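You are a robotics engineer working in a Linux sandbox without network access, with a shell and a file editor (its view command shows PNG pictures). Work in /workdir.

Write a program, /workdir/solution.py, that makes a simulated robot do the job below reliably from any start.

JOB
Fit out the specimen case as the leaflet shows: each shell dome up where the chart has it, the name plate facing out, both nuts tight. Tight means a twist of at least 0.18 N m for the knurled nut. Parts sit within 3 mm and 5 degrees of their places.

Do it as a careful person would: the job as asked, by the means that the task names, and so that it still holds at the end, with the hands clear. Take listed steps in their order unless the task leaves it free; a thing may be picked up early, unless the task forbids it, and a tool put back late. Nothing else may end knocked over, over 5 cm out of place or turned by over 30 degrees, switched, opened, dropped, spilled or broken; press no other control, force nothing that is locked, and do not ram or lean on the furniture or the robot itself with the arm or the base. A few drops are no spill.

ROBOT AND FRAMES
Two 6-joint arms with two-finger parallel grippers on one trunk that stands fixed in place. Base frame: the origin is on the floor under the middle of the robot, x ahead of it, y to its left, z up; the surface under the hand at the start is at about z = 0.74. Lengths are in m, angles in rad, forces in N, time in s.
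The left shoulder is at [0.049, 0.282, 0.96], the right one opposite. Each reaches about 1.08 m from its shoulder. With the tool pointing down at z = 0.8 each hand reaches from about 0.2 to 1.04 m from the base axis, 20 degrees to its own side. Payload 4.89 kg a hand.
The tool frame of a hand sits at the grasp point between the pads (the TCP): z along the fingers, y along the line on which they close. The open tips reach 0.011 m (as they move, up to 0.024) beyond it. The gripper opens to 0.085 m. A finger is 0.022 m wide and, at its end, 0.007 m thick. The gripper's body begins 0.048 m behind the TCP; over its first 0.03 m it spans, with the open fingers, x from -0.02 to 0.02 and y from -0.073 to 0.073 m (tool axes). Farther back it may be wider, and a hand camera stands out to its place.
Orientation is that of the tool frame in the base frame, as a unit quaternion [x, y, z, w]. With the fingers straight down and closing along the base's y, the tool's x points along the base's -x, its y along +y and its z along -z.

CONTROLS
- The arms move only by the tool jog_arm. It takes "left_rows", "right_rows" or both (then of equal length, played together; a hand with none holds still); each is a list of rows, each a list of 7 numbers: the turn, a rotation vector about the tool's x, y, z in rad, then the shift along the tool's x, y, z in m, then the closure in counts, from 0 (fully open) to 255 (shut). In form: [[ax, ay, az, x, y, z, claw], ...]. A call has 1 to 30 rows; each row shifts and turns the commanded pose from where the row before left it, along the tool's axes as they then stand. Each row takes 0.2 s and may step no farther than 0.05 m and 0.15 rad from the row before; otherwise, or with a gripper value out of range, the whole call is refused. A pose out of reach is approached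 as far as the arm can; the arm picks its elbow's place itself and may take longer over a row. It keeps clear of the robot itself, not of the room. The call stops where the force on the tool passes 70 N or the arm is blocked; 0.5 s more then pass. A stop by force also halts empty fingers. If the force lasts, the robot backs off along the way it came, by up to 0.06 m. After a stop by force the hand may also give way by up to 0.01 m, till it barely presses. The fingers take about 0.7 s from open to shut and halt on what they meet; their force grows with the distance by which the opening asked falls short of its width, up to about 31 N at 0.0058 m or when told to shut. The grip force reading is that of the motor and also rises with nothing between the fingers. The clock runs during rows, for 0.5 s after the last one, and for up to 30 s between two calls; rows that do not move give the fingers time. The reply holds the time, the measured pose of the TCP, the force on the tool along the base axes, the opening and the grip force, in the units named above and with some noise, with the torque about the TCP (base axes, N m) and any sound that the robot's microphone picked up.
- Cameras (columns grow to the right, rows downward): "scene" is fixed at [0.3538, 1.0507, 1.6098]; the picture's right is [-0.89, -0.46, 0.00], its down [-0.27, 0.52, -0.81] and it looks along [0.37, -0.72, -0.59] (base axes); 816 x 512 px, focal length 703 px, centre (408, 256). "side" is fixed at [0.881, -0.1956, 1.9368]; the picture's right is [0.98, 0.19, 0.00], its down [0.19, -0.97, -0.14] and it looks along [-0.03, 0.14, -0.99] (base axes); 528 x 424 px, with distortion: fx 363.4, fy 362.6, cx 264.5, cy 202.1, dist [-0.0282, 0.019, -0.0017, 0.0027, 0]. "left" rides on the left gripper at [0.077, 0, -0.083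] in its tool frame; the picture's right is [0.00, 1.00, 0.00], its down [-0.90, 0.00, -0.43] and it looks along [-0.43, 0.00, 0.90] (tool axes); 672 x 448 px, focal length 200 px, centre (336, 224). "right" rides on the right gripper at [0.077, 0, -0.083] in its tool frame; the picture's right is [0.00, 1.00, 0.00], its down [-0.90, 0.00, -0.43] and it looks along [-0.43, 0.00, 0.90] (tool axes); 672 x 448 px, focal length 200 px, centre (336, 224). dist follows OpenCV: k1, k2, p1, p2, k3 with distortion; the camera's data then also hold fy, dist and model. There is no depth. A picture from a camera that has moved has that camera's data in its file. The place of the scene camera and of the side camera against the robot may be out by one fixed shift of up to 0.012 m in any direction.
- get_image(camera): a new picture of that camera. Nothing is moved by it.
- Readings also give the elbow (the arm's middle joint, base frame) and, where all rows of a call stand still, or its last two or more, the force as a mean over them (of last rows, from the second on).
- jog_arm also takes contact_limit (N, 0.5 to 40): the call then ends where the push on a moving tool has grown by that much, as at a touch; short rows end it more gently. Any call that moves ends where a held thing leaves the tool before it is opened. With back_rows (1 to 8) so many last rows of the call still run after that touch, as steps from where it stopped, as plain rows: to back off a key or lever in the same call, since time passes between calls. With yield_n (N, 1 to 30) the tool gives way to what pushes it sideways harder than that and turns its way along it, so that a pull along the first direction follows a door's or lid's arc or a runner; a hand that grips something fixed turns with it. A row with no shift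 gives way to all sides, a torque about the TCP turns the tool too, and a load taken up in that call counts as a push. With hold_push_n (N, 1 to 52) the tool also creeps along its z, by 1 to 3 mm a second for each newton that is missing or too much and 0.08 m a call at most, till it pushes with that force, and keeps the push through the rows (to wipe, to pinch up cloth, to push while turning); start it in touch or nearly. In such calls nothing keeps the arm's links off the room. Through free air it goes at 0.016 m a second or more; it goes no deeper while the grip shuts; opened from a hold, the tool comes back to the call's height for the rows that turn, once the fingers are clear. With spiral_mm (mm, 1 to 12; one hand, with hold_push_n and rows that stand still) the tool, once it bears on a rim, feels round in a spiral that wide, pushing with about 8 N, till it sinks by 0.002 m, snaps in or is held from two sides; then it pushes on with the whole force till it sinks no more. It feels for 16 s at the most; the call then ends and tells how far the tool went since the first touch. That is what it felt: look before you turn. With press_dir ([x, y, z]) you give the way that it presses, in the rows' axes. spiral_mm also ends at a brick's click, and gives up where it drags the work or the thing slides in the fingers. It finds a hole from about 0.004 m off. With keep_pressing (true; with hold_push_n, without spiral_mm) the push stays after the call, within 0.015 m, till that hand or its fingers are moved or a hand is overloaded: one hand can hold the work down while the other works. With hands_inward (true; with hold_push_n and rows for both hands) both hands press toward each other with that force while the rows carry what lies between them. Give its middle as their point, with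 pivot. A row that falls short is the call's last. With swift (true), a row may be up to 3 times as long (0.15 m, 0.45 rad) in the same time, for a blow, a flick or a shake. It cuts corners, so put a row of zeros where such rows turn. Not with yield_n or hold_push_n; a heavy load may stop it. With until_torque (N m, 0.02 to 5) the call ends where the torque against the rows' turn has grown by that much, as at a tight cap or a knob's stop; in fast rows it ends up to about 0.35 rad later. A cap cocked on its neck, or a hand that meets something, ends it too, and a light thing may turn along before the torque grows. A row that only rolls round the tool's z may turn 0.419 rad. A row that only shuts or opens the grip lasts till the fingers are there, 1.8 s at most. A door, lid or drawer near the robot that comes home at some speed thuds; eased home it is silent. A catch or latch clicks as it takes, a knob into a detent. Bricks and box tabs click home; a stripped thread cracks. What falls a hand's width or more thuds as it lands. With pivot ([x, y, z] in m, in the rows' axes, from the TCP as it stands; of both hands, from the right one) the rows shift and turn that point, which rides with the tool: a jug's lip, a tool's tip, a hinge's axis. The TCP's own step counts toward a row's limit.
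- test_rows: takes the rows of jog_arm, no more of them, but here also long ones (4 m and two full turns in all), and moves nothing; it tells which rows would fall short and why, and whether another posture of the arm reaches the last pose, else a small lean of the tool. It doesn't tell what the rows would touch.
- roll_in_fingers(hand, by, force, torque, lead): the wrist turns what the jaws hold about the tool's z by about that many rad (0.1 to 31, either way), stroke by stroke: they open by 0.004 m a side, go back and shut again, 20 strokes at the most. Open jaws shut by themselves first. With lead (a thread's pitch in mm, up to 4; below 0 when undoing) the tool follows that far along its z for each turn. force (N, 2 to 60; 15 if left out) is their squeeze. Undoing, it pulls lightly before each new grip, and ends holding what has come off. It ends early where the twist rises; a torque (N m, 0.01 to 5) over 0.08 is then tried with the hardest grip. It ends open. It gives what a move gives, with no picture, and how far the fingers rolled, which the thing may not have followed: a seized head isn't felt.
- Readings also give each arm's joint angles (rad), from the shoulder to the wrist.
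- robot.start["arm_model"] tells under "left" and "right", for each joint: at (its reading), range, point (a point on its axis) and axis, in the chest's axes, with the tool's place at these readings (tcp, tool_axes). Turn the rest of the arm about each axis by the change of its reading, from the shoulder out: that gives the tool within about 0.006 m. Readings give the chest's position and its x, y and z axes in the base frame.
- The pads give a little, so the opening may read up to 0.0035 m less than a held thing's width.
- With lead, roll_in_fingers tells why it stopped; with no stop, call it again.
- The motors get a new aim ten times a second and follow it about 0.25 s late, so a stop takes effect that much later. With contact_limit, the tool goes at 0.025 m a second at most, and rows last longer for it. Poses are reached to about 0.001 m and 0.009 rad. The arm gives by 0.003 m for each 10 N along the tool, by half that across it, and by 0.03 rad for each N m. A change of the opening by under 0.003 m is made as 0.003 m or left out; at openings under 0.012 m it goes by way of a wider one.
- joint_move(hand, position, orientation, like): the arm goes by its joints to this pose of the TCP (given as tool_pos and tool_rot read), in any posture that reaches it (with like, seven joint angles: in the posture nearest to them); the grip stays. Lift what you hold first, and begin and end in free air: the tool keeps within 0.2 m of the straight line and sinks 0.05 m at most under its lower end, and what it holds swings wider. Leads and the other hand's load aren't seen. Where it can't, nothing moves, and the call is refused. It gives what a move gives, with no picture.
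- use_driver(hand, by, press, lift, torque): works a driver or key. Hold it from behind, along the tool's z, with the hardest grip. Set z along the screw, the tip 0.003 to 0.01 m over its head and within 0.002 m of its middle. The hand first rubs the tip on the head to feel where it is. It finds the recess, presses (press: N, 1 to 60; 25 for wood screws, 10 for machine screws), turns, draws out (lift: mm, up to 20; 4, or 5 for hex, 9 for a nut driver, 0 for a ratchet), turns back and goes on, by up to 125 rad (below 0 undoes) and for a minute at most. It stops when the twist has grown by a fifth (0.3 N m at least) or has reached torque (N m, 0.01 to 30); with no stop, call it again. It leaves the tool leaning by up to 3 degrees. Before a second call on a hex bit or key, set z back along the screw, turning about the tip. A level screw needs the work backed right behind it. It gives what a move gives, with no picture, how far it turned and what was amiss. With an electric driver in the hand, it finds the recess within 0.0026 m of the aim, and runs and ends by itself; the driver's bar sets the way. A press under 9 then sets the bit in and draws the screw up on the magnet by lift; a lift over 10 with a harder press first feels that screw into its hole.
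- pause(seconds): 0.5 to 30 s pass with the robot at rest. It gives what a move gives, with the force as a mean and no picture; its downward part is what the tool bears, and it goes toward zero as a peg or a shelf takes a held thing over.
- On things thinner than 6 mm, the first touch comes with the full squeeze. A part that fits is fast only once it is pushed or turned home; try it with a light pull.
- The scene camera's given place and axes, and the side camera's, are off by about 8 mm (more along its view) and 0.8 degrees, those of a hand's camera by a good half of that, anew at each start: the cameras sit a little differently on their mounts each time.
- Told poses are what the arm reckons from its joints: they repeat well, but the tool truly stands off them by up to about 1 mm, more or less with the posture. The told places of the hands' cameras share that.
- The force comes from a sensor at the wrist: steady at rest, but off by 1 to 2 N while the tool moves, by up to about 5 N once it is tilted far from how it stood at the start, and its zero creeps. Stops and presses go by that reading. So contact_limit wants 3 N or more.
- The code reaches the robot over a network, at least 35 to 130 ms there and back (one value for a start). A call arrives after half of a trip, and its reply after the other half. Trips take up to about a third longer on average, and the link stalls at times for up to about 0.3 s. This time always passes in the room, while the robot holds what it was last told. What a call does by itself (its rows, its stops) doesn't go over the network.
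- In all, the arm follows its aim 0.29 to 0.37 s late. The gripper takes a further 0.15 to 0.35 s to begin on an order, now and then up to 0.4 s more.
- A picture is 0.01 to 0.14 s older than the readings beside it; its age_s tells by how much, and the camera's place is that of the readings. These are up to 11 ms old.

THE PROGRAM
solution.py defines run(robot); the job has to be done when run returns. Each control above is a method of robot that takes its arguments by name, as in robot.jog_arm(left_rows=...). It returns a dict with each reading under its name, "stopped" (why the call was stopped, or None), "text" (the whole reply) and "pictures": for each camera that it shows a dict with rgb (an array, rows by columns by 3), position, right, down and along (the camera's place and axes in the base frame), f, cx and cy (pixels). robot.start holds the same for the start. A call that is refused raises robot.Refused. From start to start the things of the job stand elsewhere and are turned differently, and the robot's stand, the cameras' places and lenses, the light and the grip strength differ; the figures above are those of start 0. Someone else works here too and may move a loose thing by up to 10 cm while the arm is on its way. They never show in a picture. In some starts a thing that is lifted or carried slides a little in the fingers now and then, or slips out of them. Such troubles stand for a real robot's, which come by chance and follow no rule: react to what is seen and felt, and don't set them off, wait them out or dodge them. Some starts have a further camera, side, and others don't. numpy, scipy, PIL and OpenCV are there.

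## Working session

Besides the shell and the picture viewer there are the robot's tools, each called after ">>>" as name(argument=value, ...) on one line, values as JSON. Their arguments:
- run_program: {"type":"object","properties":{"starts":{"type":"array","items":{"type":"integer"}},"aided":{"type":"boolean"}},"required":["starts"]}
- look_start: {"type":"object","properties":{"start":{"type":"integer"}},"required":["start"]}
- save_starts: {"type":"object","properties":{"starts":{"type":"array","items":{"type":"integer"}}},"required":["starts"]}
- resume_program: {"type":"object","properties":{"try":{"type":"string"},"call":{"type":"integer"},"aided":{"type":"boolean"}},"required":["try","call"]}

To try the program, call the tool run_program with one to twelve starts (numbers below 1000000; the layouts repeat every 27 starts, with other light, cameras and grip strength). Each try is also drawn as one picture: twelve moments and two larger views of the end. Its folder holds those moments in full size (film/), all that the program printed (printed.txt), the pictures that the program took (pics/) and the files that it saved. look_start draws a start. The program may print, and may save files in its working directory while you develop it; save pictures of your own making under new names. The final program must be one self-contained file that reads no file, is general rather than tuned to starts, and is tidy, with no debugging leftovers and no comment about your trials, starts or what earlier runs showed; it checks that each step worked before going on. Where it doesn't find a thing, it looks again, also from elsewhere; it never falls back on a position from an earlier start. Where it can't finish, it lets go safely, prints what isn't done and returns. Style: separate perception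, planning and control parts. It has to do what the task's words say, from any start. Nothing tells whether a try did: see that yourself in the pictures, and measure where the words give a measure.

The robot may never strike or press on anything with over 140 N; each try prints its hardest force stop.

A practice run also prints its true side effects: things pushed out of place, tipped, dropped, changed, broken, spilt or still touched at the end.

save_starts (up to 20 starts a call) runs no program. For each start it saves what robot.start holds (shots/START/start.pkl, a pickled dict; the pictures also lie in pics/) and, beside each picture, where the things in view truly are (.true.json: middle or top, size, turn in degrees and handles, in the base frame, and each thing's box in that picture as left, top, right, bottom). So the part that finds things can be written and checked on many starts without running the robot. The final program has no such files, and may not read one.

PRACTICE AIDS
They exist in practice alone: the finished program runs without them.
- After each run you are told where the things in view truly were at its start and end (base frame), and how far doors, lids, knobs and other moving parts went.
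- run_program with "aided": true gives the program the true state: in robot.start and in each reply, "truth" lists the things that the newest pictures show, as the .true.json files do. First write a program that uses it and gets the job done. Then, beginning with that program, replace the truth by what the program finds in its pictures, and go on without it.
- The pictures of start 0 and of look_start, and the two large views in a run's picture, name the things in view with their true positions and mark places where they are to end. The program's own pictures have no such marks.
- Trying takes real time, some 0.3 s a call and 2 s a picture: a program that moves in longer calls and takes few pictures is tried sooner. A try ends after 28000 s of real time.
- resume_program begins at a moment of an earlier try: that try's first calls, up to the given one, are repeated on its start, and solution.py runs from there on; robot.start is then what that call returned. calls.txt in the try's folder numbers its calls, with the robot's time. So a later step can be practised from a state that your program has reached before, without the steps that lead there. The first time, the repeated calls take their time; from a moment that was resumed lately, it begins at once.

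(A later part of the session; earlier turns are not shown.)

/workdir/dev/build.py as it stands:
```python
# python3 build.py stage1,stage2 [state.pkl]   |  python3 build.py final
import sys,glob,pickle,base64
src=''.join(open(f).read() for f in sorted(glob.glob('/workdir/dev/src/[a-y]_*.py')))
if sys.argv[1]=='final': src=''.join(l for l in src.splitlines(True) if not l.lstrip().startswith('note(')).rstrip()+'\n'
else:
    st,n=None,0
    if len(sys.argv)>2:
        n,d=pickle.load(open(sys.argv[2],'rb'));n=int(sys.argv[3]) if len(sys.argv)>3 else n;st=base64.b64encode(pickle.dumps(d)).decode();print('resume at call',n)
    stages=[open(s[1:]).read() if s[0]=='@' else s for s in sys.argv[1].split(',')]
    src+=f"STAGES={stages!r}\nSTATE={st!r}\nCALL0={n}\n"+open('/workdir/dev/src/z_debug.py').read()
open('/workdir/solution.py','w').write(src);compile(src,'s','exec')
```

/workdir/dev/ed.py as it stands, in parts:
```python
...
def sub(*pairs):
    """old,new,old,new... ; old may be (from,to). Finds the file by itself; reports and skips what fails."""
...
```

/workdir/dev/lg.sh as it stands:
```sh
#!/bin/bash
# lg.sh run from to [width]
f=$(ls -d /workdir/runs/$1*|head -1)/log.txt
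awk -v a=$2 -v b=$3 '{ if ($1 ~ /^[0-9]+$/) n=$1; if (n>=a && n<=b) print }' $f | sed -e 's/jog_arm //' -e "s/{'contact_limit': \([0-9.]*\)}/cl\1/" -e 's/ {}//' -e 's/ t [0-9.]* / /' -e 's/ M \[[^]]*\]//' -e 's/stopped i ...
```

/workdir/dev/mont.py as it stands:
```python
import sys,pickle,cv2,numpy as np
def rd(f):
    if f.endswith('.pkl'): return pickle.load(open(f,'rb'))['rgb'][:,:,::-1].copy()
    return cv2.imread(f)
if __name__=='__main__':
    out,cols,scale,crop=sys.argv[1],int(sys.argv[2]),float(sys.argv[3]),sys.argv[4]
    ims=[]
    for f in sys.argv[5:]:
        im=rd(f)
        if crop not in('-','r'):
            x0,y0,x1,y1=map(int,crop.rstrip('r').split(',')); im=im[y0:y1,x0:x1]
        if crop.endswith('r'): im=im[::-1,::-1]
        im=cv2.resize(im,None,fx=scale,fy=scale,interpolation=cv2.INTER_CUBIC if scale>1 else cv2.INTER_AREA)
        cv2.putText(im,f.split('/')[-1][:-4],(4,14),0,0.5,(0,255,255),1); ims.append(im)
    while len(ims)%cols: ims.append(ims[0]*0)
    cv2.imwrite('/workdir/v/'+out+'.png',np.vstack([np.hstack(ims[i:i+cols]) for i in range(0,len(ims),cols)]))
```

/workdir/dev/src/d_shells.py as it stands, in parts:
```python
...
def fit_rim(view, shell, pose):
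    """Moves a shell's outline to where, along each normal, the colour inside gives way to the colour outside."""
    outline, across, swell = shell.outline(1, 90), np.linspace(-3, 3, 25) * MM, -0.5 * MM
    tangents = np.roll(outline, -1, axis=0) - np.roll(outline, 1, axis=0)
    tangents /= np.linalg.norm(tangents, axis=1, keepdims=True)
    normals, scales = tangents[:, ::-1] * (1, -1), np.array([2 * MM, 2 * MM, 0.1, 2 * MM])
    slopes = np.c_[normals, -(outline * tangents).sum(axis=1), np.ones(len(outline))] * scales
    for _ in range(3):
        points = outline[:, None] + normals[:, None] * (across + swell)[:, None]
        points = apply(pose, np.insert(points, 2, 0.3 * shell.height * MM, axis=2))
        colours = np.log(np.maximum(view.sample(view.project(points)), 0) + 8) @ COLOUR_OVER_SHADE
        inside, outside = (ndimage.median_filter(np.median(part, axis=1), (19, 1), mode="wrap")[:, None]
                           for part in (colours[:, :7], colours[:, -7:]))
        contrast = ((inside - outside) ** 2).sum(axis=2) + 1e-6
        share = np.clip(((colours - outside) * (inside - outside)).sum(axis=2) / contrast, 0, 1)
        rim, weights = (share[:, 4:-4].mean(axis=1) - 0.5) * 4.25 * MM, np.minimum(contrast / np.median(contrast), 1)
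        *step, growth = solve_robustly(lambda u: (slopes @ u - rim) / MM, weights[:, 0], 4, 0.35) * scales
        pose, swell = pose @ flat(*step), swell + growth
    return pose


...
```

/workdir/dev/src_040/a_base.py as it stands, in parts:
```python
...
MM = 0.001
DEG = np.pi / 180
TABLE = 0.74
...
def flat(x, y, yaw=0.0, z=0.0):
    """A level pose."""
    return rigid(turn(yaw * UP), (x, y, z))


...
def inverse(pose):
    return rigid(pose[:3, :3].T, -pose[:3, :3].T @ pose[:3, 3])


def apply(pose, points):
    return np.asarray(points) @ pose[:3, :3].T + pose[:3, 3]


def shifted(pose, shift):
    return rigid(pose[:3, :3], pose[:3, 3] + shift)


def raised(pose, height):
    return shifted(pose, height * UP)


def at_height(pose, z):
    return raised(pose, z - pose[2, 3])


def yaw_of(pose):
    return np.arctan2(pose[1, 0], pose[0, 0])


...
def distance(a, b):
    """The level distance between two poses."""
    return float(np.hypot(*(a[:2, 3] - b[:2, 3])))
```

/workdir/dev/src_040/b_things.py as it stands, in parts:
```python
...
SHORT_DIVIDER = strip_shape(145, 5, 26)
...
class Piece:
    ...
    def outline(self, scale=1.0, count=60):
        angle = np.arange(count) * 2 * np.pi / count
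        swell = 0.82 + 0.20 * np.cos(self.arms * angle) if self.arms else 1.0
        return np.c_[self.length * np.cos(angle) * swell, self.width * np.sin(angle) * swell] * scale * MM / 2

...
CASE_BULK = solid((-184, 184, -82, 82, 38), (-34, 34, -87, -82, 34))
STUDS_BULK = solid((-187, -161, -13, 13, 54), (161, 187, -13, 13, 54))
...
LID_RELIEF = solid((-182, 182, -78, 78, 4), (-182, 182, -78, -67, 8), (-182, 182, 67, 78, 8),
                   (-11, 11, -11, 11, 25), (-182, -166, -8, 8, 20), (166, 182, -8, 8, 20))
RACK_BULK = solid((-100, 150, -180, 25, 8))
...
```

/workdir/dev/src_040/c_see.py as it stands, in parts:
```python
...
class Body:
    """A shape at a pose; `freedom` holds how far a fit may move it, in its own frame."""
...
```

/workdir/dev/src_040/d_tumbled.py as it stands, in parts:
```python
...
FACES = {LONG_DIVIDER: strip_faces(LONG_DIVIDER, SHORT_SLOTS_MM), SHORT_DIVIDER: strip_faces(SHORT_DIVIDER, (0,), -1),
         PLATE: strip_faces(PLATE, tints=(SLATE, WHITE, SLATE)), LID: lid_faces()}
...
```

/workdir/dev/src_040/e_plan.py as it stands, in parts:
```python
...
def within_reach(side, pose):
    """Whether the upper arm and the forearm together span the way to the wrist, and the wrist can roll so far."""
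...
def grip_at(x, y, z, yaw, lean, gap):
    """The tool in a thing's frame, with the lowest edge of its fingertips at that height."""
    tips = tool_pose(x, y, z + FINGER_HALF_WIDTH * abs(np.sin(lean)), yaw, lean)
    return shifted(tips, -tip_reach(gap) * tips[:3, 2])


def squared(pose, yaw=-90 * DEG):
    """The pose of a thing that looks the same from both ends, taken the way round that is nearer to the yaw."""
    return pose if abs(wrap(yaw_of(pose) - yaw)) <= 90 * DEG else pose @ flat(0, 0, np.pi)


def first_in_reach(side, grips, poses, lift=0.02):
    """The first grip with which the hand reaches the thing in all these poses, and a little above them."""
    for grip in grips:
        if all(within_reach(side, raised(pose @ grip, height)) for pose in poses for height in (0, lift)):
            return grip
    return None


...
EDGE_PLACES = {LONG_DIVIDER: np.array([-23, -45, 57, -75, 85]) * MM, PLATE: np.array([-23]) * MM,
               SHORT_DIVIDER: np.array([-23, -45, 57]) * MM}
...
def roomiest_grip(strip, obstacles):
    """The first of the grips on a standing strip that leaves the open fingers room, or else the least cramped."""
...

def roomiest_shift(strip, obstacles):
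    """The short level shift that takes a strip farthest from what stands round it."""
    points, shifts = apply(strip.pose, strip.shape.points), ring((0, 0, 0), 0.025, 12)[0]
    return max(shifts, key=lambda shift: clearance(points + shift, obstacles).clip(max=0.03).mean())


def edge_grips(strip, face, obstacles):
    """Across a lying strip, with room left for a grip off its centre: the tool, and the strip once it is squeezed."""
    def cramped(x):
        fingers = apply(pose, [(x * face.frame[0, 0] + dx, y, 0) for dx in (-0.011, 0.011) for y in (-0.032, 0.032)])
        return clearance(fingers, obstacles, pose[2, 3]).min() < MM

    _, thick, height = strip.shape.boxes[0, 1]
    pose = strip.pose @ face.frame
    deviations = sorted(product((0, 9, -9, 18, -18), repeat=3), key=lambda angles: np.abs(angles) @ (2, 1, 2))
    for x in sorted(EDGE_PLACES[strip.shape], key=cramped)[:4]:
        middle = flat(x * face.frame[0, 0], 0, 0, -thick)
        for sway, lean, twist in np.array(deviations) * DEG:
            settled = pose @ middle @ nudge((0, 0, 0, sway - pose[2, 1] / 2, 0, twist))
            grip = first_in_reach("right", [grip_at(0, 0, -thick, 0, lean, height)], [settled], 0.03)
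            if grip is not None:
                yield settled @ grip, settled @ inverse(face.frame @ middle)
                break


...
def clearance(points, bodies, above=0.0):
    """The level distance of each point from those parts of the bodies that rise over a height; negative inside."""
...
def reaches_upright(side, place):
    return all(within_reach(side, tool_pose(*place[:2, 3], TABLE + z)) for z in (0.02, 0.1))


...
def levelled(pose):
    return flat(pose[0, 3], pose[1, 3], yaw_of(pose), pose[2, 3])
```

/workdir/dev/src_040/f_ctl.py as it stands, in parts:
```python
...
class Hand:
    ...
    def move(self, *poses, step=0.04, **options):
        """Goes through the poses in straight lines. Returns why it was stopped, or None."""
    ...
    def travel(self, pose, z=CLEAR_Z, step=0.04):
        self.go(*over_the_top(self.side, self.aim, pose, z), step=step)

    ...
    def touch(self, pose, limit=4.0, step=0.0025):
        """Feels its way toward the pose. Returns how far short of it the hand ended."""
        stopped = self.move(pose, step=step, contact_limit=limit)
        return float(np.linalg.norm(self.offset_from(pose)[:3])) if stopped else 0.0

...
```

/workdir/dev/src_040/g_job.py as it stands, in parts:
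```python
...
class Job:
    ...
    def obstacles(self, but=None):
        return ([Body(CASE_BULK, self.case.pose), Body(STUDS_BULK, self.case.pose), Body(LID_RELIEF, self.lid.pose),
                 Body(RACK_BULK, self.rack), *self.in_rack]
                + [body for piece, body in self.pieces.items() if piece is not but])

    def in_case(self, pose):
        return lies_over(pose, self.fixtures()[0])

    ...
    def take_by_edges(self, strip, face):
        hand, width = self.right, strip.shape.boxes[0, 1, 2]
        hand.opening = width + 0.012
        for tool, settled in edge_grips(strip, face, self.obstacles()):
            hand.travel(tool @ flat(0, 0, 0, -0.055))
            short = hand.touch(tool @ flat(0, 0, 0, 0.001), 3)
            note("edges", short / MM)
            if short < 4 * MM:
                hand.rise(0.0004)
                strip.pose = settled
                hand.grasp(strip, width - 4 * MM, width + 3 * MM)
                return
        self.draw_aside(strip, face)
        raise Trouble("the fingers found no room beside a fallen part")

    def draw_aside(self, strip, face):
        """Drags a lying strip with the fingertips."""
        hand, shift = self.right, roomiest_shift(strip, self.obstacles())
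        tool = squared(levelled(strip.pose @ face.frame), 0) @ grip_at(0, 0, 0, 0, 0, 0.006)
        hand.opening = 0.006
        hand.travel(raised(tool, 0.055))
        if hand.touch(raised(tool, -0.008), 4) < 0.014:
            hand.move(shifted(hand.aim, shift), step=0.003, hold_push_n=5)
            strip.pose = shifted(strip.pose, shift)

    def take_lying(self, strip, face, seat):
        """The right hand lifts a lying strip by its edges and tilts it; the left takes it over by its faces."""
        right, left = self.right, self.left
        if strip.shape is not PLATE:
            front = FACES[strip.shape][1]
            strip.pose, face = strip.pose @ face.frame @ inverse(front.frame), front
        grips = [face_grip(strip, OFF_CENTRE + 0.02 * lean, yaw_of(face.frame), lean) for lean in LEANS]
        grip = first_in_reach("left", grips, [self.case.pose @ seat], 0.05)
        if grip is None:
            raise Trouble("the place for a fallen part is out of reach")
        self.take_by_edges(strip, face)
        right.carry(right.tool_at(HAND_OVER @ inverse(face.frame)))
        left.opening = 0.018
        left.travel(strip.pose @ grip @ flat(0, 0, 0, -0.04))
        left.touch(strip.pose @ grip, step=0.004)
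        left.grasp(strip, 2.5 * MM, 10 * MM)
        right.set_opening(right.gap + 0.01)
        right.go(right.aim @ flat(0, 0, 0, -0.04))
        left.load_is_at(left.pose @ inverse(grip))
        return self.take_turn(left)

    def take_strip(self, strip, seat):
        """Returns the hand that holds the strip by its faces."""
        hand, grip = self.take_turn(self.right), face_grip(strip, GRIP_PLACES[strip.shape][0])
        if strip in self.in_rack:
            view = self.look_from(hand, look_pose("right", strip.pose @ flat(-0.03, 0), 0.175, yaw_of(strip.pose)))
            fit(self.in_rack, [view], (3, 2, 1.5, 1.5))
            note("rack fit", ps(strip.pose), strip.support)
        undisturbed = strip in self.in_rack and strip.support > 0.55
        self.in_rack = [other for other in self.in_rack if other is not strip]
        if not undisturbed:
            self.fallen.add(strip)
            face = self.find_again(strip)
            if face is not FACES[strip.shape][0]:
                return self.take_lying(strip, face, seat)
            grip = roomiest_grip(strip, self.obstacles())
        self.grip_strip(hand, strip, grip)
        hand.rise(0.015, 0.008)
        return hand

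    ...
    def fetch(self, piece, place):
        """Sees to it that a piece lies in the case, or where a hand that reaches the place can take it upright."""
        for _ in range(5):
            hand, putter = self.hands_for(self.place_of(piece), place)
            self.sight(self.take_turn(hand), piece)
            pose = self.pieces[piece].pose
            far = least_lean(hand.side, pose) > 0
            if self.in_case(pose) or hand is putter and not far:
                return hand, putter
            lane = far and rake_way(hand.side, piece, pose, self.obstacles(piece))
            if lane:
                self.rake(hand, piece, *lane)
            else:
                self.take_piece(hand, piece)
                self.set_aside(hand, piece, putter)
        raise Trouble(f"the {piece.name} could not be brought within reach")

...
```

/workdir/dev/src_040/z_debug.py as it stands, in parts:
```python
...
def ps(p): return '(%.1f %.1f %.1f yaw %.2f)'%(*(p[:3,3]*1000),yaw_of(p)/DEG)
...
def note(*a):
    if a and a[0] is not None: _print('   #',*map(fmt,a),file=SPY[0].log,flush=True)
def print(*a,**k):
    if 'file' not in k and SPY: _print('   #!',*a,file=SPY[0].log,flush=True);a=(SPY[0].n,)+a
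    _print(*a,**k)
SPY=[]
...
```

```bash
cd /workdir/dev; cat ed.py; cat > e1.py <<'E'
from ed import *
sub(('def roomiest_shift(strip, obstacles):','def edge_grips('),'''def edge_room(strip, face, pose, obstacles):
    """The room for the open fingers at each of the places for a grip across a strip that lies with its face so."""
    corners = np.array([(dx, y, 0) for dx in (-0.011, 0.011) for y in (-0.018, 0.018, -0.032, 0.032)])
    return {x: clearance(apply(pose, corners + (x * face.frame[0, 0], 0, 0)), obstacles, pose[2, 3] - 2 * MM).min()
            for x in EDGE_PLACES[strip.shape]}


def drag_way(strip, face, obstacles):
    """Poses of the face of a lying strip, along it and then across it, that lead to where it has more room."""
    start, best = levelled(strip.pose @ face.frame), (-np.inf, [])

    def room(pose):
        return clearance(apply(pose, face.outline.points), obstacles, start[2, 3] - 2 * MM).min()

    for along, across in product(np.arange(-120, 121, 15) * MM, np.arange(-30, 31, 10) * MM):
        corner, end = start @ flat(along, 0), start @ flat(along, across)
        jam = min(room(start), 0) - min(map(room, [start, *way_along(start, corner), *way_along(corner, end)]))
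        merit = min(max(edge_room(strip, face, end, obstacles).values()), 8 * MM) - 2 * jam - 0.02 * abs(along)
        if distance(start, end) > 0.015 and end[0, 3] > 0.66 and reaches_upright("right", end):
            best = max(best, (merit - 0.02 * abs(across), [corner, end]), key=itemgetter(0))
    return best[1]


def way_along(start, end):
    return [shifted(start, share * (end - start)[:3, 3]) for share in np.linspace(0.2, 1, 5)]


def edge_grips(''',
('    def cramped(x):\n','    deviations = sorted'),'''    _, thick, height = strip.shape.boxes[0, 1]
    pose = strip.pose @ face.frame
    rooms = edge_room(strip, face, pose, obstacles)
    deviations = sorted''',
'sorted(EDGE_PLACES[strip.shape], key=cramped)[:4]','sorted(rooms, key=lambda x: rooms[x] < MM)[:4]',
'''    def in_case(self, pose):''','''    def surroundings(self, strip):
        """The obstacles for a fallen strip; in the case, these are its walls and dividers."""
        bulk, *others = self.obstacles()
        return others + ([self.case, *self.seated] if self.in_case(strip.pose) else [bulk])

    def in_case(self, pose):''',
'edge_grips(strip, face, self.obstacles())','edge_grips(strip, face, self.surroundings(strip))',
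'roomiest_grip(strip, self.obstacles())','roomiest_grip(strip, self.surroundings(strip))',
('        hand, shift = self.right, roomiest_shift','    def take_lying('),'''        hand, start = self.right, levelled(strip.pose @ face.frame)
        way = drag_way(strip, face, self.surroundings(strip))
        grips = [grip_at(0, 0, 0, side * 90 * DEG, 0, 0.025) for side in np.sign(yaw_of(start)) * np.array([-1, 1])]
        grip = first_in_reach("right", grips, [start, *way], 0.055)
        note("drag", ps(start), *map(ps, way))
        if grip is None or not way:
            return
        hand.opening = 0.025
        hand.travel(raised(start @ grip, 0.055))
        if hand.touch(raised(start @ grip, -0.008), 4) < 0.016:
            for pose in way:
                hand.move(at_height(pose @ grip, hand.aim[2, 3]), step=0.004, hold_push_n=5)
            strip.pose = shifted(strip.pose, (way[-1] - start)[:3, 3])

    def take_lying(''',
'for _ in range(3):\n            steps = [step','for _ in range(5):\n            steps = [step')
E
python3 e1.py; cat >> src/z_debug.py <<'E'
_lg=Job.let_go
def _lg2(job):
    _lg(job);job.checkpoint('fail%d'%SPY[0].n)
Job.let_go=_lg2
E
sed -n 1,90p src/a_base.py | grep -n "def "; grep -n "def roomiest_shift" -A3 src/*
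```

```text
import glob
def sub(*pairs):
    """old,new,old,new... ; old may be (from,to). Finds the file by itself; reports and skips what fails."""
    for a,b in zip(pairs[::2],pairs[1::2]):
        key=a[0] if isinstance(a,tuple) else a
        hits=[(p,s) for p in glob.glob('/workdir/dev/src/*.py') for s in [open(p).read()] for _ in range(s.count(key))]
        if len(hits)!=1: print('SKIPPED',len(hits),repr(key[:90]));continue
        p,s=hits[0]
        if isinstance(a,tuple):
            i=s.index(a[0]);j=s.find(a[1],i) if a[1] else len(s)
            if j<0: print('SKIPPED no end',a);continue
            s=s[:i]+b+s[j:]
        else: s=s.replace(a,b)
        open(p,'w').write(s)
27:def turn(vector):
31:def turn_vector(rotation):
35:def rigid(rotation=np.eye(3), position=(0, 0, 0)):
41:def flat(x, y, yaw=0.0, z=0.0):
46:def nudge(step):
51:def inverse(pose):
55:def apply(pose, points):
59:def shifted(pose, shift):
63:def raised(pose, height):
67:def at_height(pose, z):
71:def yaw_of(pose):
75:def tilt_of(pose):
79:def wrap(angle, period=2 * np.pi):
83:def distance(a, b):
```

```bash
cd /workdir/dev; python3 - <<'E'
from ed import *
sub('def edge_grips(def edge_grips(','def edge_grips(','    deviations = sorted    deviations = sorted','    deviations = sorted','    def take_lying(    def take_lying(','    def take_lying(')
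E
grep -n "def edge_room" -A48 src/e_plan.py; grep -n "def draw_aside" -A20 src/g_job.py; python3 build.py :placing_the_sea_urchin; cat > t1.py <<'E'
from off import *
case=flat(0.716,-0.060,-90*DEG+0.0*DEG,TABLE);rack=flat(0.83,-0.305,0,TABLE)
obst=[Body(CASE_BULK,case),Body(STUDS_BULK,case),Body(RACK_BULK,rack),Body(LID_RELIEF,flat(0.9,-0.05,-90*DEG,TABLE))]
face=FACES[SHORT_DIVIDER][1];strip=Body(SHORT_DIVIDER,flat(0.765,-0.262,0,TABLE+0.005)@inverse(face.frame))
t=time.time();print([ps(p) for p in drag_way(strip,face,obst)],time.time()-t,edge_room(strip,face,strip.pose@face.frame,obst))
E
python3 t1.py
```

```text
107:def edge_room(strip, face, pose, obstacles):
108-    """The room for the open fingers at each of the places for a grip across a strip that lies with its face so."""
109-    corners = np.array([(dx, y, 0) for dx in (-0.011, 0.011) for y in (-0.018, 0.018, -0.032, 0.032)])
110-    return {x: clearance(apply(pose, corners + (x * face.frame[0, 0], 0, 0)), obstacles, pose[2, 3] - 2 * MM).min()
111-            for x in EDGE_PLACES[strip.shape]}
112-
113-
114-def drag_way(strip, face, obstacles):
115-    """Poses of the face of a lying strip, along it and then across it, that lead to where it has more room."""
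116-    start, best = levelled(strip.pose @ face.frame), (-np.inf, [])
117-
118-    def room(pose):
119-        return clearance(apply(pose, face.outline.points), obstacles, start[2, 3] - 2 * MM).min()
120-
121-    for along, across in product(np.arange(-120, 121, 15) * MM, np.arange(-30, 31, 10) * MM):
122-        corner, end = start @ flat(along, 0), start @ flat(along, across)
123-        jam = min(room(start), 0) - min(map(room, [start, *way_along(start, corner), *way_along(corner, end)]))
124-        merit = min(max(edge_room(strip, face, end, obstacles).values()), 8 * MM) - 2 * jam - 0.02 * abs(along)
125-        if distance(start, end) > 0.015 and end[0, 3] > 0.66 and reaches_upright("right", end):
126-            best = max(best, (merit - 0.02 * abs(across), [corner, end]), key=itemgetter(0))
127-    return best[1]
128-
129-
130-def way_along(start, end):
131-    return [shifted(start, share * (end - start)[:3, 3]) for share in np.linspace(0.2, 1, 5)]
132-
133-
134-def edge_grips(strip, face, obstacles):
135-    """Across a lying strip, with room left for a grip off its centre: the tool, and the strip once it is squeezed."""
136-    _, thick, height = strip.shape.boxes[0, 1]
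137-    pose = strip.pose @ face.frame
138-    rooms = edge_room(strip, face, pose, obstacles)
139-    deviations = sorted(product((0, 9, -9, 18, -18), repeat=3), key=lambda angles: np.abs(angles) @ (2, 1, 2))
140-    for x in sorted(rooms, key=lambda x: rooms[x] < MM)[:4]:
141-        middle = flat(x * face.frame[0, 0], 0, 0, -thick)
142-        for sway, lean, twist in np.array(deviations) * DEG:
143-            settled = pose @ middle @ nudge((0, 0, 0, sway - pose[2, 1] / 2, 0, twist))
144-            grip = first_in_reach("right", [grip_at(0, 0, -thick, 0, lean, height)], [settled], 0.03)
145-            if grip is not None:
146-                yield settled @ grip, settled @ inverse(face.frame @ middle)
147-                break
148-
149-
150-def wall_grips():
151-    """For the near wall of a squared case, left of its middle."""
152-    return [grip_at(x * MM, -74 * MM, 22 * MM, 0, lean, 11 * MM) for lean in LEANS for x in (-52, -72)]
153-
154-
155-def lid_parking(case_start, case_now):
246:    def draw_aside(self, strip, face):
247-        """Drags a lying strip with the fingertips."""
248-        hand, start = self.right, levelled(strip.pose @ face.frame)
249-        way = drag_way(strip, face, self.surroundings(strip))
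250-        grips = [grip_at(0, 0, 0, side * 90 * DEG, 0, 0.025) for side in np.sign(yaw_of(start)) * np.array([-1, 1])]
251-        grip = first_in_reach("right", grips, [start, *way], 0.055)
252-        note("drag", ps(start), *map(ps, way))
253-        if grip is None or not way:
254-            return
255-        hand.opening = 0.025
256-        hand.travel(raised(start @ grip, 0.055))
257-        if hand.touch(raised(start @ grip, -0.008), 4) < 0.016:
258-            for pose in way:
259-                hand.move(at_height(pose @ grip, hand.aim[2, 3]), step=0.004, hold_push_n=5)
260-            strip.pose = shifted(strip.pose, (way[-1] - start)[:3, 3])
261-
262-    def take_lying(self, strip, face, seat):
263-        """The right hand lifts a lying strip by its edges and tilts it; the left takes it over by its faces."""
264-        right, left = self.right, self.left
265-        if strip.shape is not PLATE:
266-            front = FACES[strip.shape][1]
['(675.0 -262.0 745.0 yaw 0.00)', '(675.0 -262.0 745.0 yaw 0.00)'] 0.43831491470336914 {np.float64(-0.023): np.float64(-0.014000000000000047), np.float64(-0.045): np.float64(-0.013999999999999985), np.float64(0.057): np.float64(-0.014000000000000047)}
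```

>>> run_program(starts=[266,265], aided=true)

```text
start 266: the program ran to its end; ended at 569 s after 267 calls; force stops 0; side effects: none; picture: runs/042_start266/film.png
truly, at the start (base frame, m): specimen case middle [0.919, -0.053, 0.767], turned -94.0 degrees; long divider middle [0.822, -0.298, 0.761], turned 2.0 degrees; short divider middle [0.946, -0.397, 0.761], turned -88.0 degrees; short divider middle [0.904, -0.399, 0.761], turned -88.0 degrees; short divider middle [0.862, -0.401, 0.761], turned -88.0 degrees; short divider middle [0.82, -0.403, 0.761], turned -88.0 degrees; name plate middle [0.756, -0.406, 0.762], turned -88.0 degrees; fan scallop middle [0.839, 0.464, 0.746], turned 69.0 degrees; young paua middle [0.645, 0.182, 0.747], turned -54.0 degrees; rock mussel middle [0.964, 0.313, 0.747], turned -81.0 degrees; ribbed cockle middle [0.715, 0.375, 0.748], turned 67.0 degrees; sea urchin middle [0.765, 0.24, 0.75], turned 1.0 degrees; spotted cowrie middle [0.92, 0.371, 0.75], turned -89.0 degrees; turban snail middle [0.649, 0.269, 0.752], turned -19.0 degrees; violet snail middle [0.898, 0.214, 0.75], turned 154.0 degrees; cushion star middle [0.961, 0.199, 0.746], turned 100.0 degrees
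truly, at the end (base frame, m): specimen case middle [0.715, -0.062, 0.767], turned -94.0 degrees; long divider middle [0.719, -0.062, 0.761], turned 86.0 degrees; short divider middle [0.712, -0.159, 0.761], turned -4.0 degrees; short divider middle [0.716, -0.094, 0.761], turned -4.0 degrees; short divider middle [0.721, -0.03, 0.761], turned -3.0 degrees; short divider middle [0.724, 0.035, 0.761], turned -3.0 degrees; name plate middle [0.757, -0.406, 0.762], turned -87.0 degrees; fan scallop middle [0.839, 0.464, 0.746], turned 69.0 degrees; young paua middle [0.645, 0.182, 0.747], turned -54.0 degrees; rock mussel middle [0.964, 0.313, 0.747], turned -81.0 degrees; ribbed cockle middle [0.715, 0.375, 0.748], turned 67.0 degrees; sea urchin middle [0.746, -0.194, 0.758], turned 48.0 degrees; spotted cowrie middle [0.691, 0.069, 0.758], turned -92.0 degrees; turban snail middle [0.687, 0.005, 0.76], turned 26.0 degrees; violet snail middle [0.684, -0.059, 0.758], turned -160.0 degrees; cushion star middle [0.961, 0.199, 0.746], turned 100.0 degrees

start 265: the program ran to its end; ended at 633 s after 309 calls; force stops 0; side effects: none; picture: runs/042_start265/film.png
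truly, at the start (base frame, m): specimen case middle [0.912, -0.004, 0.767], turned -95.0 degrees; long divider middle [0.838, -0.292, 0.761], turned -5.0 degrees; short divider middle [0.948, -0.408, 0.761], turned -95.0 degrees; short divider middle [0.907, -0.404, 0.761], turned -95.0 degrees; short divider middle [0.865, -0.4, 0.761], turned -95.0 degrees; short divider middle [0.823, -0.396, 0.761], turned -95.0 degrees; name plate middle [0.759, -0.391, 0.762], turned -95.0 degrees; fan scallop middle [0.944, 0.456, 0.746], turned -71.0 degrees; young paua middle [0.706, 0.182, 0.747], turned -22.0 degrees; rock mussel middle [0.693, 0.305, 0.747], turned -24.0 degrees; ribbed cockle middle [0.993, 0.264, 0.748], turned 180.0 degrees; sea urchin middle [0.787, 0.24, 0.75], turned 70.0 degrees; spotted cowrie middle [0.791, 0.323, 0.75], turned 16.0 degrees; turban snail middle [0.617, 0.255, 0.752], turned -2.0 degrees; violet snail middle [1.054, 0.274, 0.75], turned -147.0 degrees; cushion star middle [0.742, 0.477, 0.746], turned -84.0 degrees
truly, at the end (base frame, m): specimen case middle [0.699, -0.053, 0.767], turned -89.0 degrees; long divider middle [0.702, -0.053, 0.761], turned 91.0 degrees; short divider middle [0.704, -0.151, 0.761], turned 1.0 degrees; short divider middle [0.703, -0.086, 0.761], turned 1.0 degrees; short divider middle [0.701, -0.021, 0.761], turned 1.0 degrees; short divider middle [0.7, 0.044, 0.761], turned 1.0 degrees; name plate middle [0.759, -0.391, 0.762], turned -95.0 degrees; fan scallop middle [0.944, 0.456, 0.746], turned -71.0 degrees; young paua middle [0.706, 0.182, 0.747], turned -22.0 degrees; rock mussel middle [0.693, 0.305, 0.747], turned -24.0 degrees; ribbed cockle middle [0.993, 0.264, 0.748], turned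 180.0 degrees; sea urchin middle [0.742, -0.183, 0.758], turned 22.0 degrees; spotted cowrie middle [0.665, 0.077, 0.758], turned 93.0 degrees; turban snail middle [0.666, 0.011, 0.76], turned -49.0 degrees; violet snail middle [1.054, 0.274, 0.75], turned -147.0 degrees; cushion star middle [0.67, -0.12, 0.754], turned -39.0 degrees
177 placing the wedge clam: the left hand was stopped in row 5 (left hand): the held thing left the tool; the commanded pose is now the measured one
199 placing the wedge clam: the left hand was stopped in row 8 (left hand): the held thing left the tool; the commanded pose is now the measured one
```

```bash
cd /workdir/dev; sed -n '112,150p' ../runs/041_start266/calls.txt | awk '{printf "%s:%s%s ",$1,$2,($4=="get_image"?"*":"")}'; ls ../runs/042_start266/state*; python3 - <<'E'
from ed import *
sub(('        hand, start = self.right, levelled(strip.pose @ face.frame)','    def take_lying('),'''        hand, shifts = self.right, drag_way(strip, face, self.surroundings(strip))
        tool = squared(levelled(strip.pose @ face.frame) @ flat(0, 0, 90 * DEG), 0) @ grip_at(0, 0, 0, 0, 0, 0.025)
        note("drag", ps(tool), *(shift / MM for shift in shifts))
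        if not shifts or not within_reach("right", raised(tool, 0.055)):
            return
        hand.opening = 0.025
        hand.travel(raised(tool, 0.055))
        if hand.touch(raised(tool, -0.008), 4) < 0.016:
            hand.move(*(shifted(hand.aim, shift) for shift in shifts), step=0.004, hold_push_n=5)
            strip.pose = shifted(strip.pose, shifts[-1])

''',
('def drag_way(','def edge_grips('),'''def drag_way(strip, face, obstacles):
    """Shifts, first along a lying strip and then across it too, that take it to where it has more room."""
    start, best = levelled(strip.pose @ face.frame), (-np.inf, [])
    outline, z = apply(start, face.outline.points), start[2, 3] - 2 * MM
    for along, across in product(np.arange(-120, 121, 15) * MM, np.arange(-30, 31, 10) * MM):
        corner, last = along * start[:3, 0], along * start[:3, 0] + across * start[:3, 1]
        passed = np.vstack([np.linspace(0 * corner, corner, 6), np.linspace(corner, last, 4)])
        rooms, end = [clearance(outline + shift, obstacles, z).min() for shift in passed], shifted(start, last)
        merit = (min(max(edge_room(strip, face, end, obstacles).values()), 8 * MM)
                 - 2 * (min(rooms[0], 0) - min(*rooms, 0)) - 0.02 * (abs(along) + abs(across)))
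        if merit > best[0] and distance(start, end) > 0.015 and end[0, 3] > 0.66 and reaches_upright("right", end):
            best = merit, [corner, last]
    return best[1]


''')
E
cat > x266.py <<'E'
for h in (R,L): h.aim,h.opening=h.pose,h.gap
s=job.strips[2];job.in_rack=[o for o in job.in_rack if o is not s];s.pose=flat(0.77,-0.26,0,TABLE+0.05)
E
sed -i 's/print(\[ps(p) for p in drag_way(strip,face,obst)\]/print(drag_way(strip,face,obst)/' t1.py; python3 t1.py; python3 build.py @x266.py,short_divider_2:short_divider_2 ../runs/042_start266/state_short_divider_1.pkl 159
```

```text
112:249.7 113:252.3 114:253.7 115:254.8 116:258.6 117:258.7* 118:260.9 119:262.9 120:264.2 121:265.4 122:269.2 123:270.5 124:271.4 125:272.6 126:275.6 127:275.7* 128:277.2 129:277.4* 130:279.1 131:279.2* 132:281.4 133:281.5* 134:283.3 135:283.4* 136:298.7 137:304.1 138:305.1 139:306.9 140:308.3 141:309.4 142:310.6 143:316.8 144:316.9* 145:318.7 146:318.8* 147:320.6 148:320.6* 149:322.8 150:323.0* ../runs/042_start266/state_case.pkl
../runs/042_start266/state_left_camera.pkl
../runs/042_start266/state_long_divider.pkl
../runs/042_start266/state_placing_the_sea_urchin.pkl
../runs/042_start266/state_placing_the_spotted_cowrie.pkl
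../runs/042_start266/state_placing_the_turban_snail.pkl
../runs/042_start266/state_placing_the_violet_snail.pkl
../runs/042_start266/state_placing_the_wedge_clam.pkl
../runs/042_start266/state_right_camera.pkl
../runs/042_start266/state_search_for_the_nuts.pkl
../runs/042_start266/state_search_for_the_shells.pkl
../runs/042_start266/state_short_divider_1.pkl
../runs/042_start266/state_short_divider_2.pkl
../runs/042_start266/state_short_divider_3.pkl
../runs/042_start266/state_short_divider_4.pkl
../runs/042_start266/state_survey.pkl
[array([-0.09, -0.  , -0.  ]), array([-0.09,  0.  ,  0.  ])] 0.30605125427246094 {np.float64(-0.023): np.float64(-0.014000000000000047), np.float64(-0.045): np.float64(-0.013999999999999985), np.float64(0.057): np.float64(-0.014000000000000047)}
resume at call 159
```

>>> resume_program(try="041_start266", call=159, aided=true)

```text
start 266: the program ran to its end; ended at 503 s after 59 calls; force stops 0; side effects: none; picture: runs/043_start266/film.png
truly, at the start (base frame, m): specimen case middle [0.919, -0.053, 0.767], turned -94.0 degrees; long divider middle [0.822, -0.298, 0.761], turned 2.0 degrees; short divider middle [0.946, -0.397, 0.761], turned -88.0 degrees; short divider middle [0.904, -0.399, 0.761], turned -88.0 degrees; short divider middle [0.862, -0.401, 0.761], turned -88.0 degrees; short divider middle [0.82, -0.403, 0.761], turned -88.0 degrees; name plate middle [0.756, -0.406, 0.762], turned -88.0 degrees; fan scallop middle [0.839, 0.464, 0.746], turned 69.0 degrees; young paua middle [0.645, 0.182, 0.747], turned -54.0 degrees; rock mussel middle [0.964, 0.313, 0.747], turned -81.0 degrees; ribbed cockle middle [0.715, 0.375, 0.748], turned 67.0 degrees; sea urchin middle [0.765,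 0.24, 0.75], turned 1.0 degrees; spotted cowrie middle [0.92, 0.371, 0.75], turned -89.0 degrees; turban snail middle [0.649, 0.269, 0.752], turned -19.0 degrees; violet snail middle [0.898, 0.214, 0.75], turned 154.0 degrees; cushion star middle [0.961, 0.199, 0.746], turned 100.0 degrees
truly, at the end (base frame, m): specimen case middle [0.705, -0.003, 0.767], turned -94.0 degrees; long divider middle [0.708, -0.003, 0.761], turned 86.0 degrees; short divider middle [0.947, -0.398, 0.761], turned -87.0 degrees; short divider middle [0.905, -0.4, 0.761], turned -87.0 degrees; short divider middle [0.71, 0.03, 0.761], turned 176.0 degrees; short divider middle [0.714, 0.094, 0.761], turned -4.0 degrees; name plate middle [0.757, -0.406, 0.762], turned -87.0 degrees; fan scallop middle [0.839, 0.464, 0.746], turned 69.0 degrees; young paua middle [0.641, 0.207, 0.747], turned -47.0 degrees; rock mussel middle [0.964, 0.313, 0.747], turned -81.0 degrees; ribbed cockle middle [0.715, 0.375, 0.748], turned 67.0 degrees; sea urchin middle [0.765, 0.24, 0.75], turned 1.0 degrees; spotted cowrie middle [0.92, 0.371, 0.75], turned -89.0 degrees; turban snail middle [0.649, 0.269, 0.752], turned -19.0 degrees; violet snail middle [0.898, 0.214, 0.75], turned 154.0 degrees; cushion star middle [0.961, 0.199, 0.746], turned 100.0 degrees
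178 short divider 2: the fingers found no room beside a fallen part
```

```bash
cd /workdir/dev; ./lg.sh 043 160 200 210
```

```text
160 right 23 [0.7942,-0.1571,0.8568] [0.001,1.0,0.001,0.001] F [0.4,-0.1,0.4] gap 0.0851 0.2
161 get_image right
   # refit case False (717.1 -60.4 740.0 yaw -93.86) 0.86 342 moved 2.91
162 right 5 [0.8471,-0.2596,0.8564] [0.002,1.0,0.001,0.0] F [0.2,0.1,0.2] gap 0.0851 0.1
163 get_image right
164 right 5 [0.8468,-0.1695,0.8318] [0.001,1.0,0.001,0.0] F [0.3,-0.4,0.5] gap 0.0851 0.1
165 get_image right
166 right 7 [0.8463,-0.3499,0.8322] [0.002,1.0,0.001,0.001] F [0.3,0.1,0.5] gap 0.0851 0.0
167 get_image right
168 right 5 [0.7761,-0.2595,0.8322] [0.002,1.0,0.001,0.001] F [0.7,-0.5,0.1] gap 0.0851 0.1
169 get_image right
   # fallen 2 0.77 (766.1 -263.9 745.0 yaw -176.84) tilt [-0.08  0.06  0.  ] from (770.0 -260.0 790.0 yaw 0.00)
170 right 22 [0.7889,-0.2622,0.8187] [0.983,0.182,0.001,-0.001] F [0.4,0.0,0.5] gap 0.0381 0.1
171 right 23 cl3 [0.7892,-0.2622,0.8009] [0.983,0.183,0.001,-0.001] F [0.0,0.0,1.0] gap 0.0381 0.1 TOUCH 10
   # edges 38.45
172 right 3 [0.8108,-0.2616,0.8182] [0.983,0.183,0.0,-0.001] F [0.0,0.0,0.5] gap 0.0381 0.0
173 right 23 cl3 [0.8111,-0.2608,0.7708] [0.983,0.183,0.001,0.0] F [0.1,-0.3,1.2] gap 0.0381 0.3 TOUCH 23
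   # edges 8.35
174 right 6 [0.709,-0.2669,0.8183] [0.983,0.183,0.001,0.0] F [0.2,0.0,0.1] gap 0.0381 0.0
175 right 23 cl3 [0.7088,-0.2672,0.8101] [0.983,0.183,0.001,-0.001] F [-0.2,0.0,1.0] gap 0.0381 0.1 TOUCH 6
   # edges 47.74
   # drag (766.1 -263.9 768.5 yaw 93.16) [-104.84   -5.78    0.  ] [-104.84   -5.78    0.  ]
176 right 11 [0.7663,-0.2633,0.8234] [0.688,0.726,-0.001,-0.001] F [0.4,-0.2,0.9] gap 0.0253 0.0
177 right 26 cl4 [0.7667,-0.2634,0.7691] [0.688,0.726,-0.001,-0.001] F [0.0,0.0,1.4] gap 0.0253 0.1 TOUCH 26
178 right 28 {'hold_push_n': 5} [0.6611,-0.2694,0.7687] [0.688,0.726,0.0,0.0] F [2.1,0.4,3.5] gap 0.0248 0.0
   #! short divider 2: the fingers found no room beside a fallen part
179 left 2 [0.561,0.5004,0.9807] [0.003,1.0,0.002,0.001] F [0.2,0.1,-0.5] gap 0.0848 0.1
180 right 2 [0.6605,-0.2695,0.828] [0.688,0.726,0.0,0.0] F [0.3,0.3,0.1] gap 0.0253 0.1
   # DONE fail180
181 right 13 [0.7936,-0.1599,0.8564] [0.0,1.0,-0.001,0.001] F [0.1,-0.3,0.4] gap 0.0845 0.1
182 get_image right
   # refit case False (717.1 -60.5 740.0 yaw -93.82) 0.85 337 moved 0.07
183 right 5 [0.737,-0.2563,0.8562] [0.001,1.0,-0.001,0.001] F [0.5,0.1,0.4] gap 0.0845 0.0
184 get_image right
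185 right 5 [0.7369,-0.1662,0.8308] [0.0,1.0,-0.002,0.001] F [0.5,-0.5,0.8] gap 0.0845 0.1
186 get_image right
187 right 7 [0.7367,-0.3463,0.8322] [0.001,1.0,-0.001,0.001] F [0.3,0.1,0.4] gap 0.0845 0.1
188 get_image right
189 right 5 [0.6669,-0.2561,0.8319] [0.001,1.0,-0.002,0.002] F [0.6,-0.4,0.5] gap 0.0845 0.1
190 get_image right
   # fallen 1 0.84 (673.3 -269.7 745.2 yaw -176.89) tilt [-2.44  0.18  0.  ] from (660.5 -256.7 742.5 yaw -176.84)
191 right 22 [0.6156,-0.2742,0.8183] [0.983,0.184,0.005,-0.009] F [0.3,-0.1,0.2] gap 0.0381 0.0
192 right 23 cl3 [0.6162,-0.2729,0.7636] [0.983,0.185,0.005,-0.009] F [0.1,0.1,1.5] gap 0.0381 0.0
   # edges 0.00
193 right 1 [0.6162,-0.2729,0.7636] [0.983,0.185,0.005,-0.009] F [0.0,0.0,1.1] gap 0.0381 0.0
194 right 1 [0.6162,-0.2735,0.7644] [0.983,0.185,0.005,-0.008] F [-0.2,-1.4,3.3] gap 0.0259 41.9
195 right 28 [0.7022,-0.1343,0.8481] [0.589,0.781,0.167,0.122] F [0.5,0.4,-0.4] gap 0.0259 42.2
196 right 21 [0.777,-0.013,0.8639] [-0.002,0.923,0.384,0.002] F [0.1,-0.4,-0.2] gap 0.0259 41.4
197 left 15 [0.7369,0.0442,0.8909] [0.002,0.923,-0.384,0.0] F [-0.9,-1.7,-1.1] gap 0.0176 0.0
198 left 11 cl4.0 [0.7374,0.0174,0.8636] [0.001,0.923,-0.384,0.0] F [-0.8,-1.7,-1.1] gap 0.0176 0.0
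199 left 1 [0.7372,0.0169,0.863] [0.003,0.924,-0.383,0.001] F [-1.4,-2.2,-1.4] gap 0.0051 38.7
200 right 1 [0.777,-0.0131,0.8642] [-0.002,0.924,0.383,0.001] F [-0.1,-0.3,-0.1] gap 0.0355 0.0
```

```bash
cd /workdir/dev; ./lg.sh 043 200 230 190; grep -n "^19[5-6] " ../runs/043_start266/log.txt | cut -c1-400
```

```text
200 right 1 [0.777,-0.0131,0.8642] [-0.002,0.924,0.383,0.001] F [-0.1,-0.3,-0.1] gap 0.0355 0.0
201 right 1 [0.7768,-0.0419,0.8913] [-0.001,0.924,0.383,0.001] F [-0.2,-0.4,-0.2] gap 0.0355 0.1
202 right 15 [0.5598,-0.4993,0.9799] [0.0,1.0,0.0,0.001] F [0.7,0.4,0.2] gap 0.0851 0.1
203 left 12 [0.7369,-0.0203,0.8372] [0.032,0.999,0.0,0.0] F [0.5,-0.5,-0.4] gap 0.0048 38.9
204 left 3 cl8 [0.737,-0.0202,0.8225] [0.032,0.999,0.0,0.0] F [0.3,-1.0,-0.1] gap 0.0048 39.3
205 get_image left
   # refit case False (716.2 -61.1 742.9 yaw -93.49) 0.49 342 moved 1.16
   # refit case True (708.2 -2.0 739.9 yaw -93.49) 0.88 390 moved 59.12
   # strip (-0.0 -0.0 0.0 yaw 0.11) 0.88
   # part (11.4 -57.8 41.7 yaw -0.18) 0.00 0 grip (18.5 -0.0 32.8 yaw 179.89) tilt [-0.07  0.02]
206 left 2 [0.7294,0.0383,0.8227] [0.032,0.999,-0.001,0.0] F [1.1,-0.7,-1.3] gap 0.0048 39.2
207 get_image left
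   # refit case False (708.4 -2.2 739.8 yaw -93.50) 0.86 359 moved 0.24
   # strip (-0.0 0.0 0.0 yaw 0.02) 0.98
   # part (0.1 0.3 41.9 yaw -0.14) 0.00 0 grip (18.4 -0.1 32.8 yaw 179.86) tilt [-0.09 -0.02]
208 left 13 cl6 [0.729,0.0379,0.8115] [0.032,0.999,0.0,-0.001] F [0.1,-0.9,1.0] gap 0.0048 39.3 TOUCH 7
209 left 3 [0.7287,0.0292,0.8156] [0.032,0.999,0.0,0.0] F [0.4,-0.5,-0.3] gap 0.0048 39.7
210 get_image left
   # refit case False (708.2 -2.5 740.1 yaw -93.49) 0.89 344 moved 0.39
   # strip (-0.0 -0.0 0.0 yaw -0.00) 0.98
   # part (0.1 0.5 34.1 yaw -0.16) 0.00 0 grip (18.6 -0.0 33.5 yaw 179.87) tilt [-0.06 -0.09]
211 left 2 [0.7289,0.0293,0.8106] [0.032,0.999,0.0,0.0] F [-0.2,-0.8,-0.3] gap 0.0048 39.0
212 left 28 [0.7285,0.0293,0.8077] [0.032,0.999,0.0,0.0] F [3.0,-0.5,0.8] gap 0.0048 39.1
213 left 13 [0.7289,0.0279,0.8063] [0.032,0.999,-0.001,0.001] F [1.0,-2.2,-0.3] gap 0.0048 38.7
214 left 8 cl8 [0.7288,0.0284,0.7816] [0.032,0.999,0.0,0.001] F [-0.8,-0.4,1.3] gap 0.0048 39.5 TOUCH 8
   # left 0.03 grip (18.7 -0.4 33.6 yaw 179.82)
215 left 1 [0.7288,0.0283,0.7816] [0.032,0.999,0.0,0.0] F [-0.2,-0.4,0.0] gap 0.016 0.2
216 left 2 [0.7284,0.0288,0.821] [0.032,0.999,0.0,0.001] F [0.5,-0.4,-1.0] gap 0.016 0.0
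   # DONE short divider 2
217 left 16 [0.5594,0.4995,0.9792] [0.0,1.0,0.0,0.001] F [0.2,-0.5,-1.1] gap 0.0851 0.0
218 get_image scene
47:195 jog_arm right 28 {} t 452.7 [0.7022, -0.1343, 0.8481] [0.589, 0.781, 0.167, 0.122] F [0.5, 0.4, -0.4] M [-0.04, 0.07, 0.01] gap 0.0259 42.2 None | right joints allow a turn about the tool's z of: [1.396, -4.538]
48:196 jog_arm right 21 {} t 457.6 [0.777, -0.013, 0.8639] [-0.002, 0.923, 0.384, 0.002] F [0.1, -0.4, -0.2] M [0.08, 0.02, 0.01] gap 0.0259 41.4 None | right joints allow a turn about the tool's z of: [2.793, -3.142]
```

View /workdir/runs/043_start266/film.png

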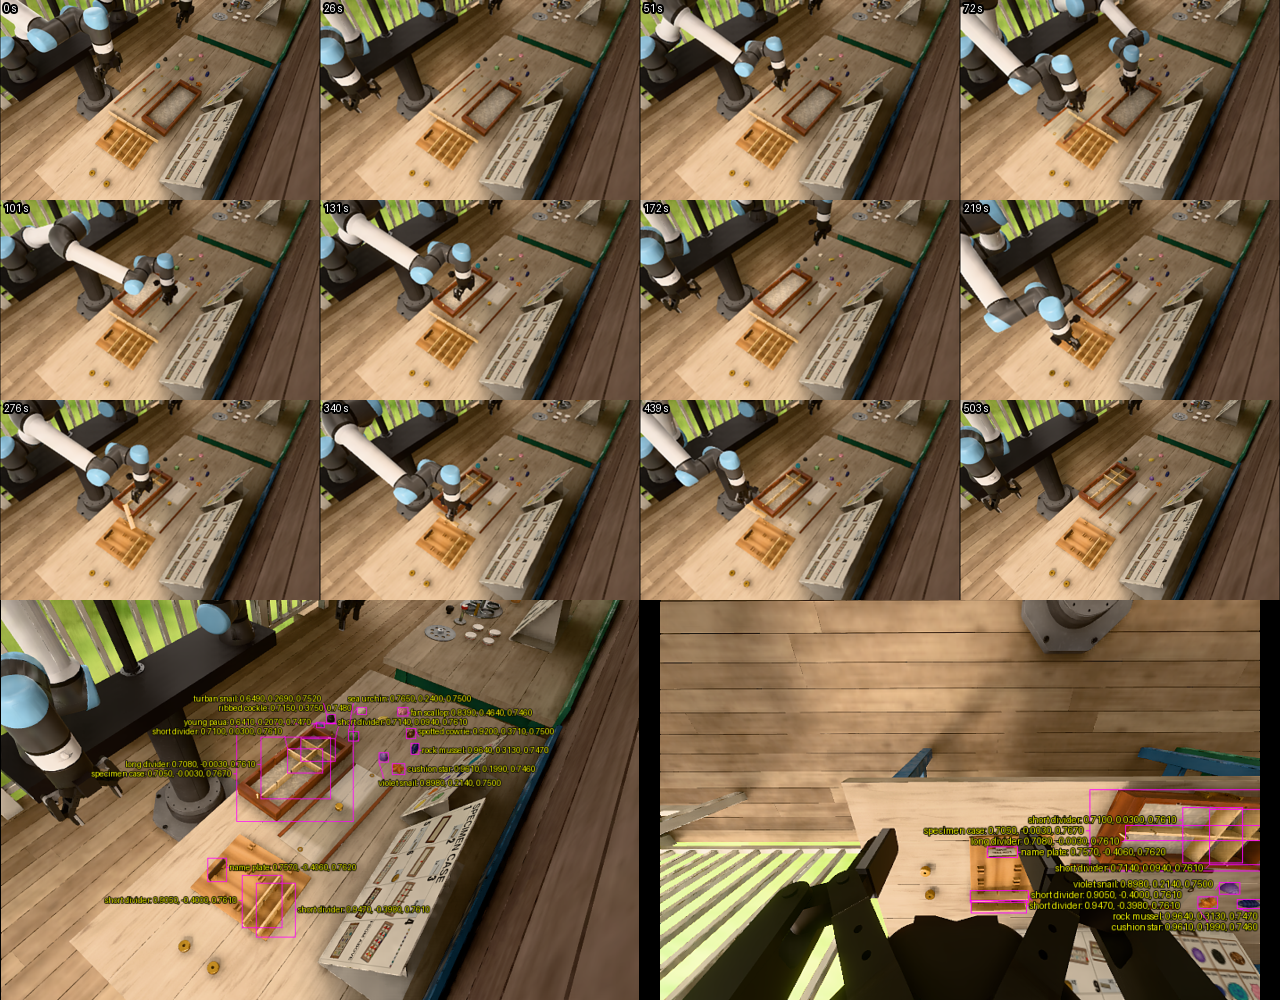

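```bash
cd /workdir/runs; grep -H "refit case True" 03[2-9]*/log.txt | awk '$NF>25 && $(NF-3)>0.7' | cut -c1-150 | head -20; ls 043_start266/film; cd ../dev; python3 mont.py a 3 0.9 100,60,570,400r ../runs/043_start266/v0{182,184,186,188,190,205}.pkl
```

```text
039_start253/log.txt:   # refit case True (719.0 6.4 740.3 yaw -87.41) 0.72 166 moved 60.23
00_0s.png
01_26s.png
02_51s.png
03_72s.png
04_101s.png
05_131s.png
06_172s.png
07_219s.png
08_276s.png
09_340s.png
10_439s.png
11_503s.png
```

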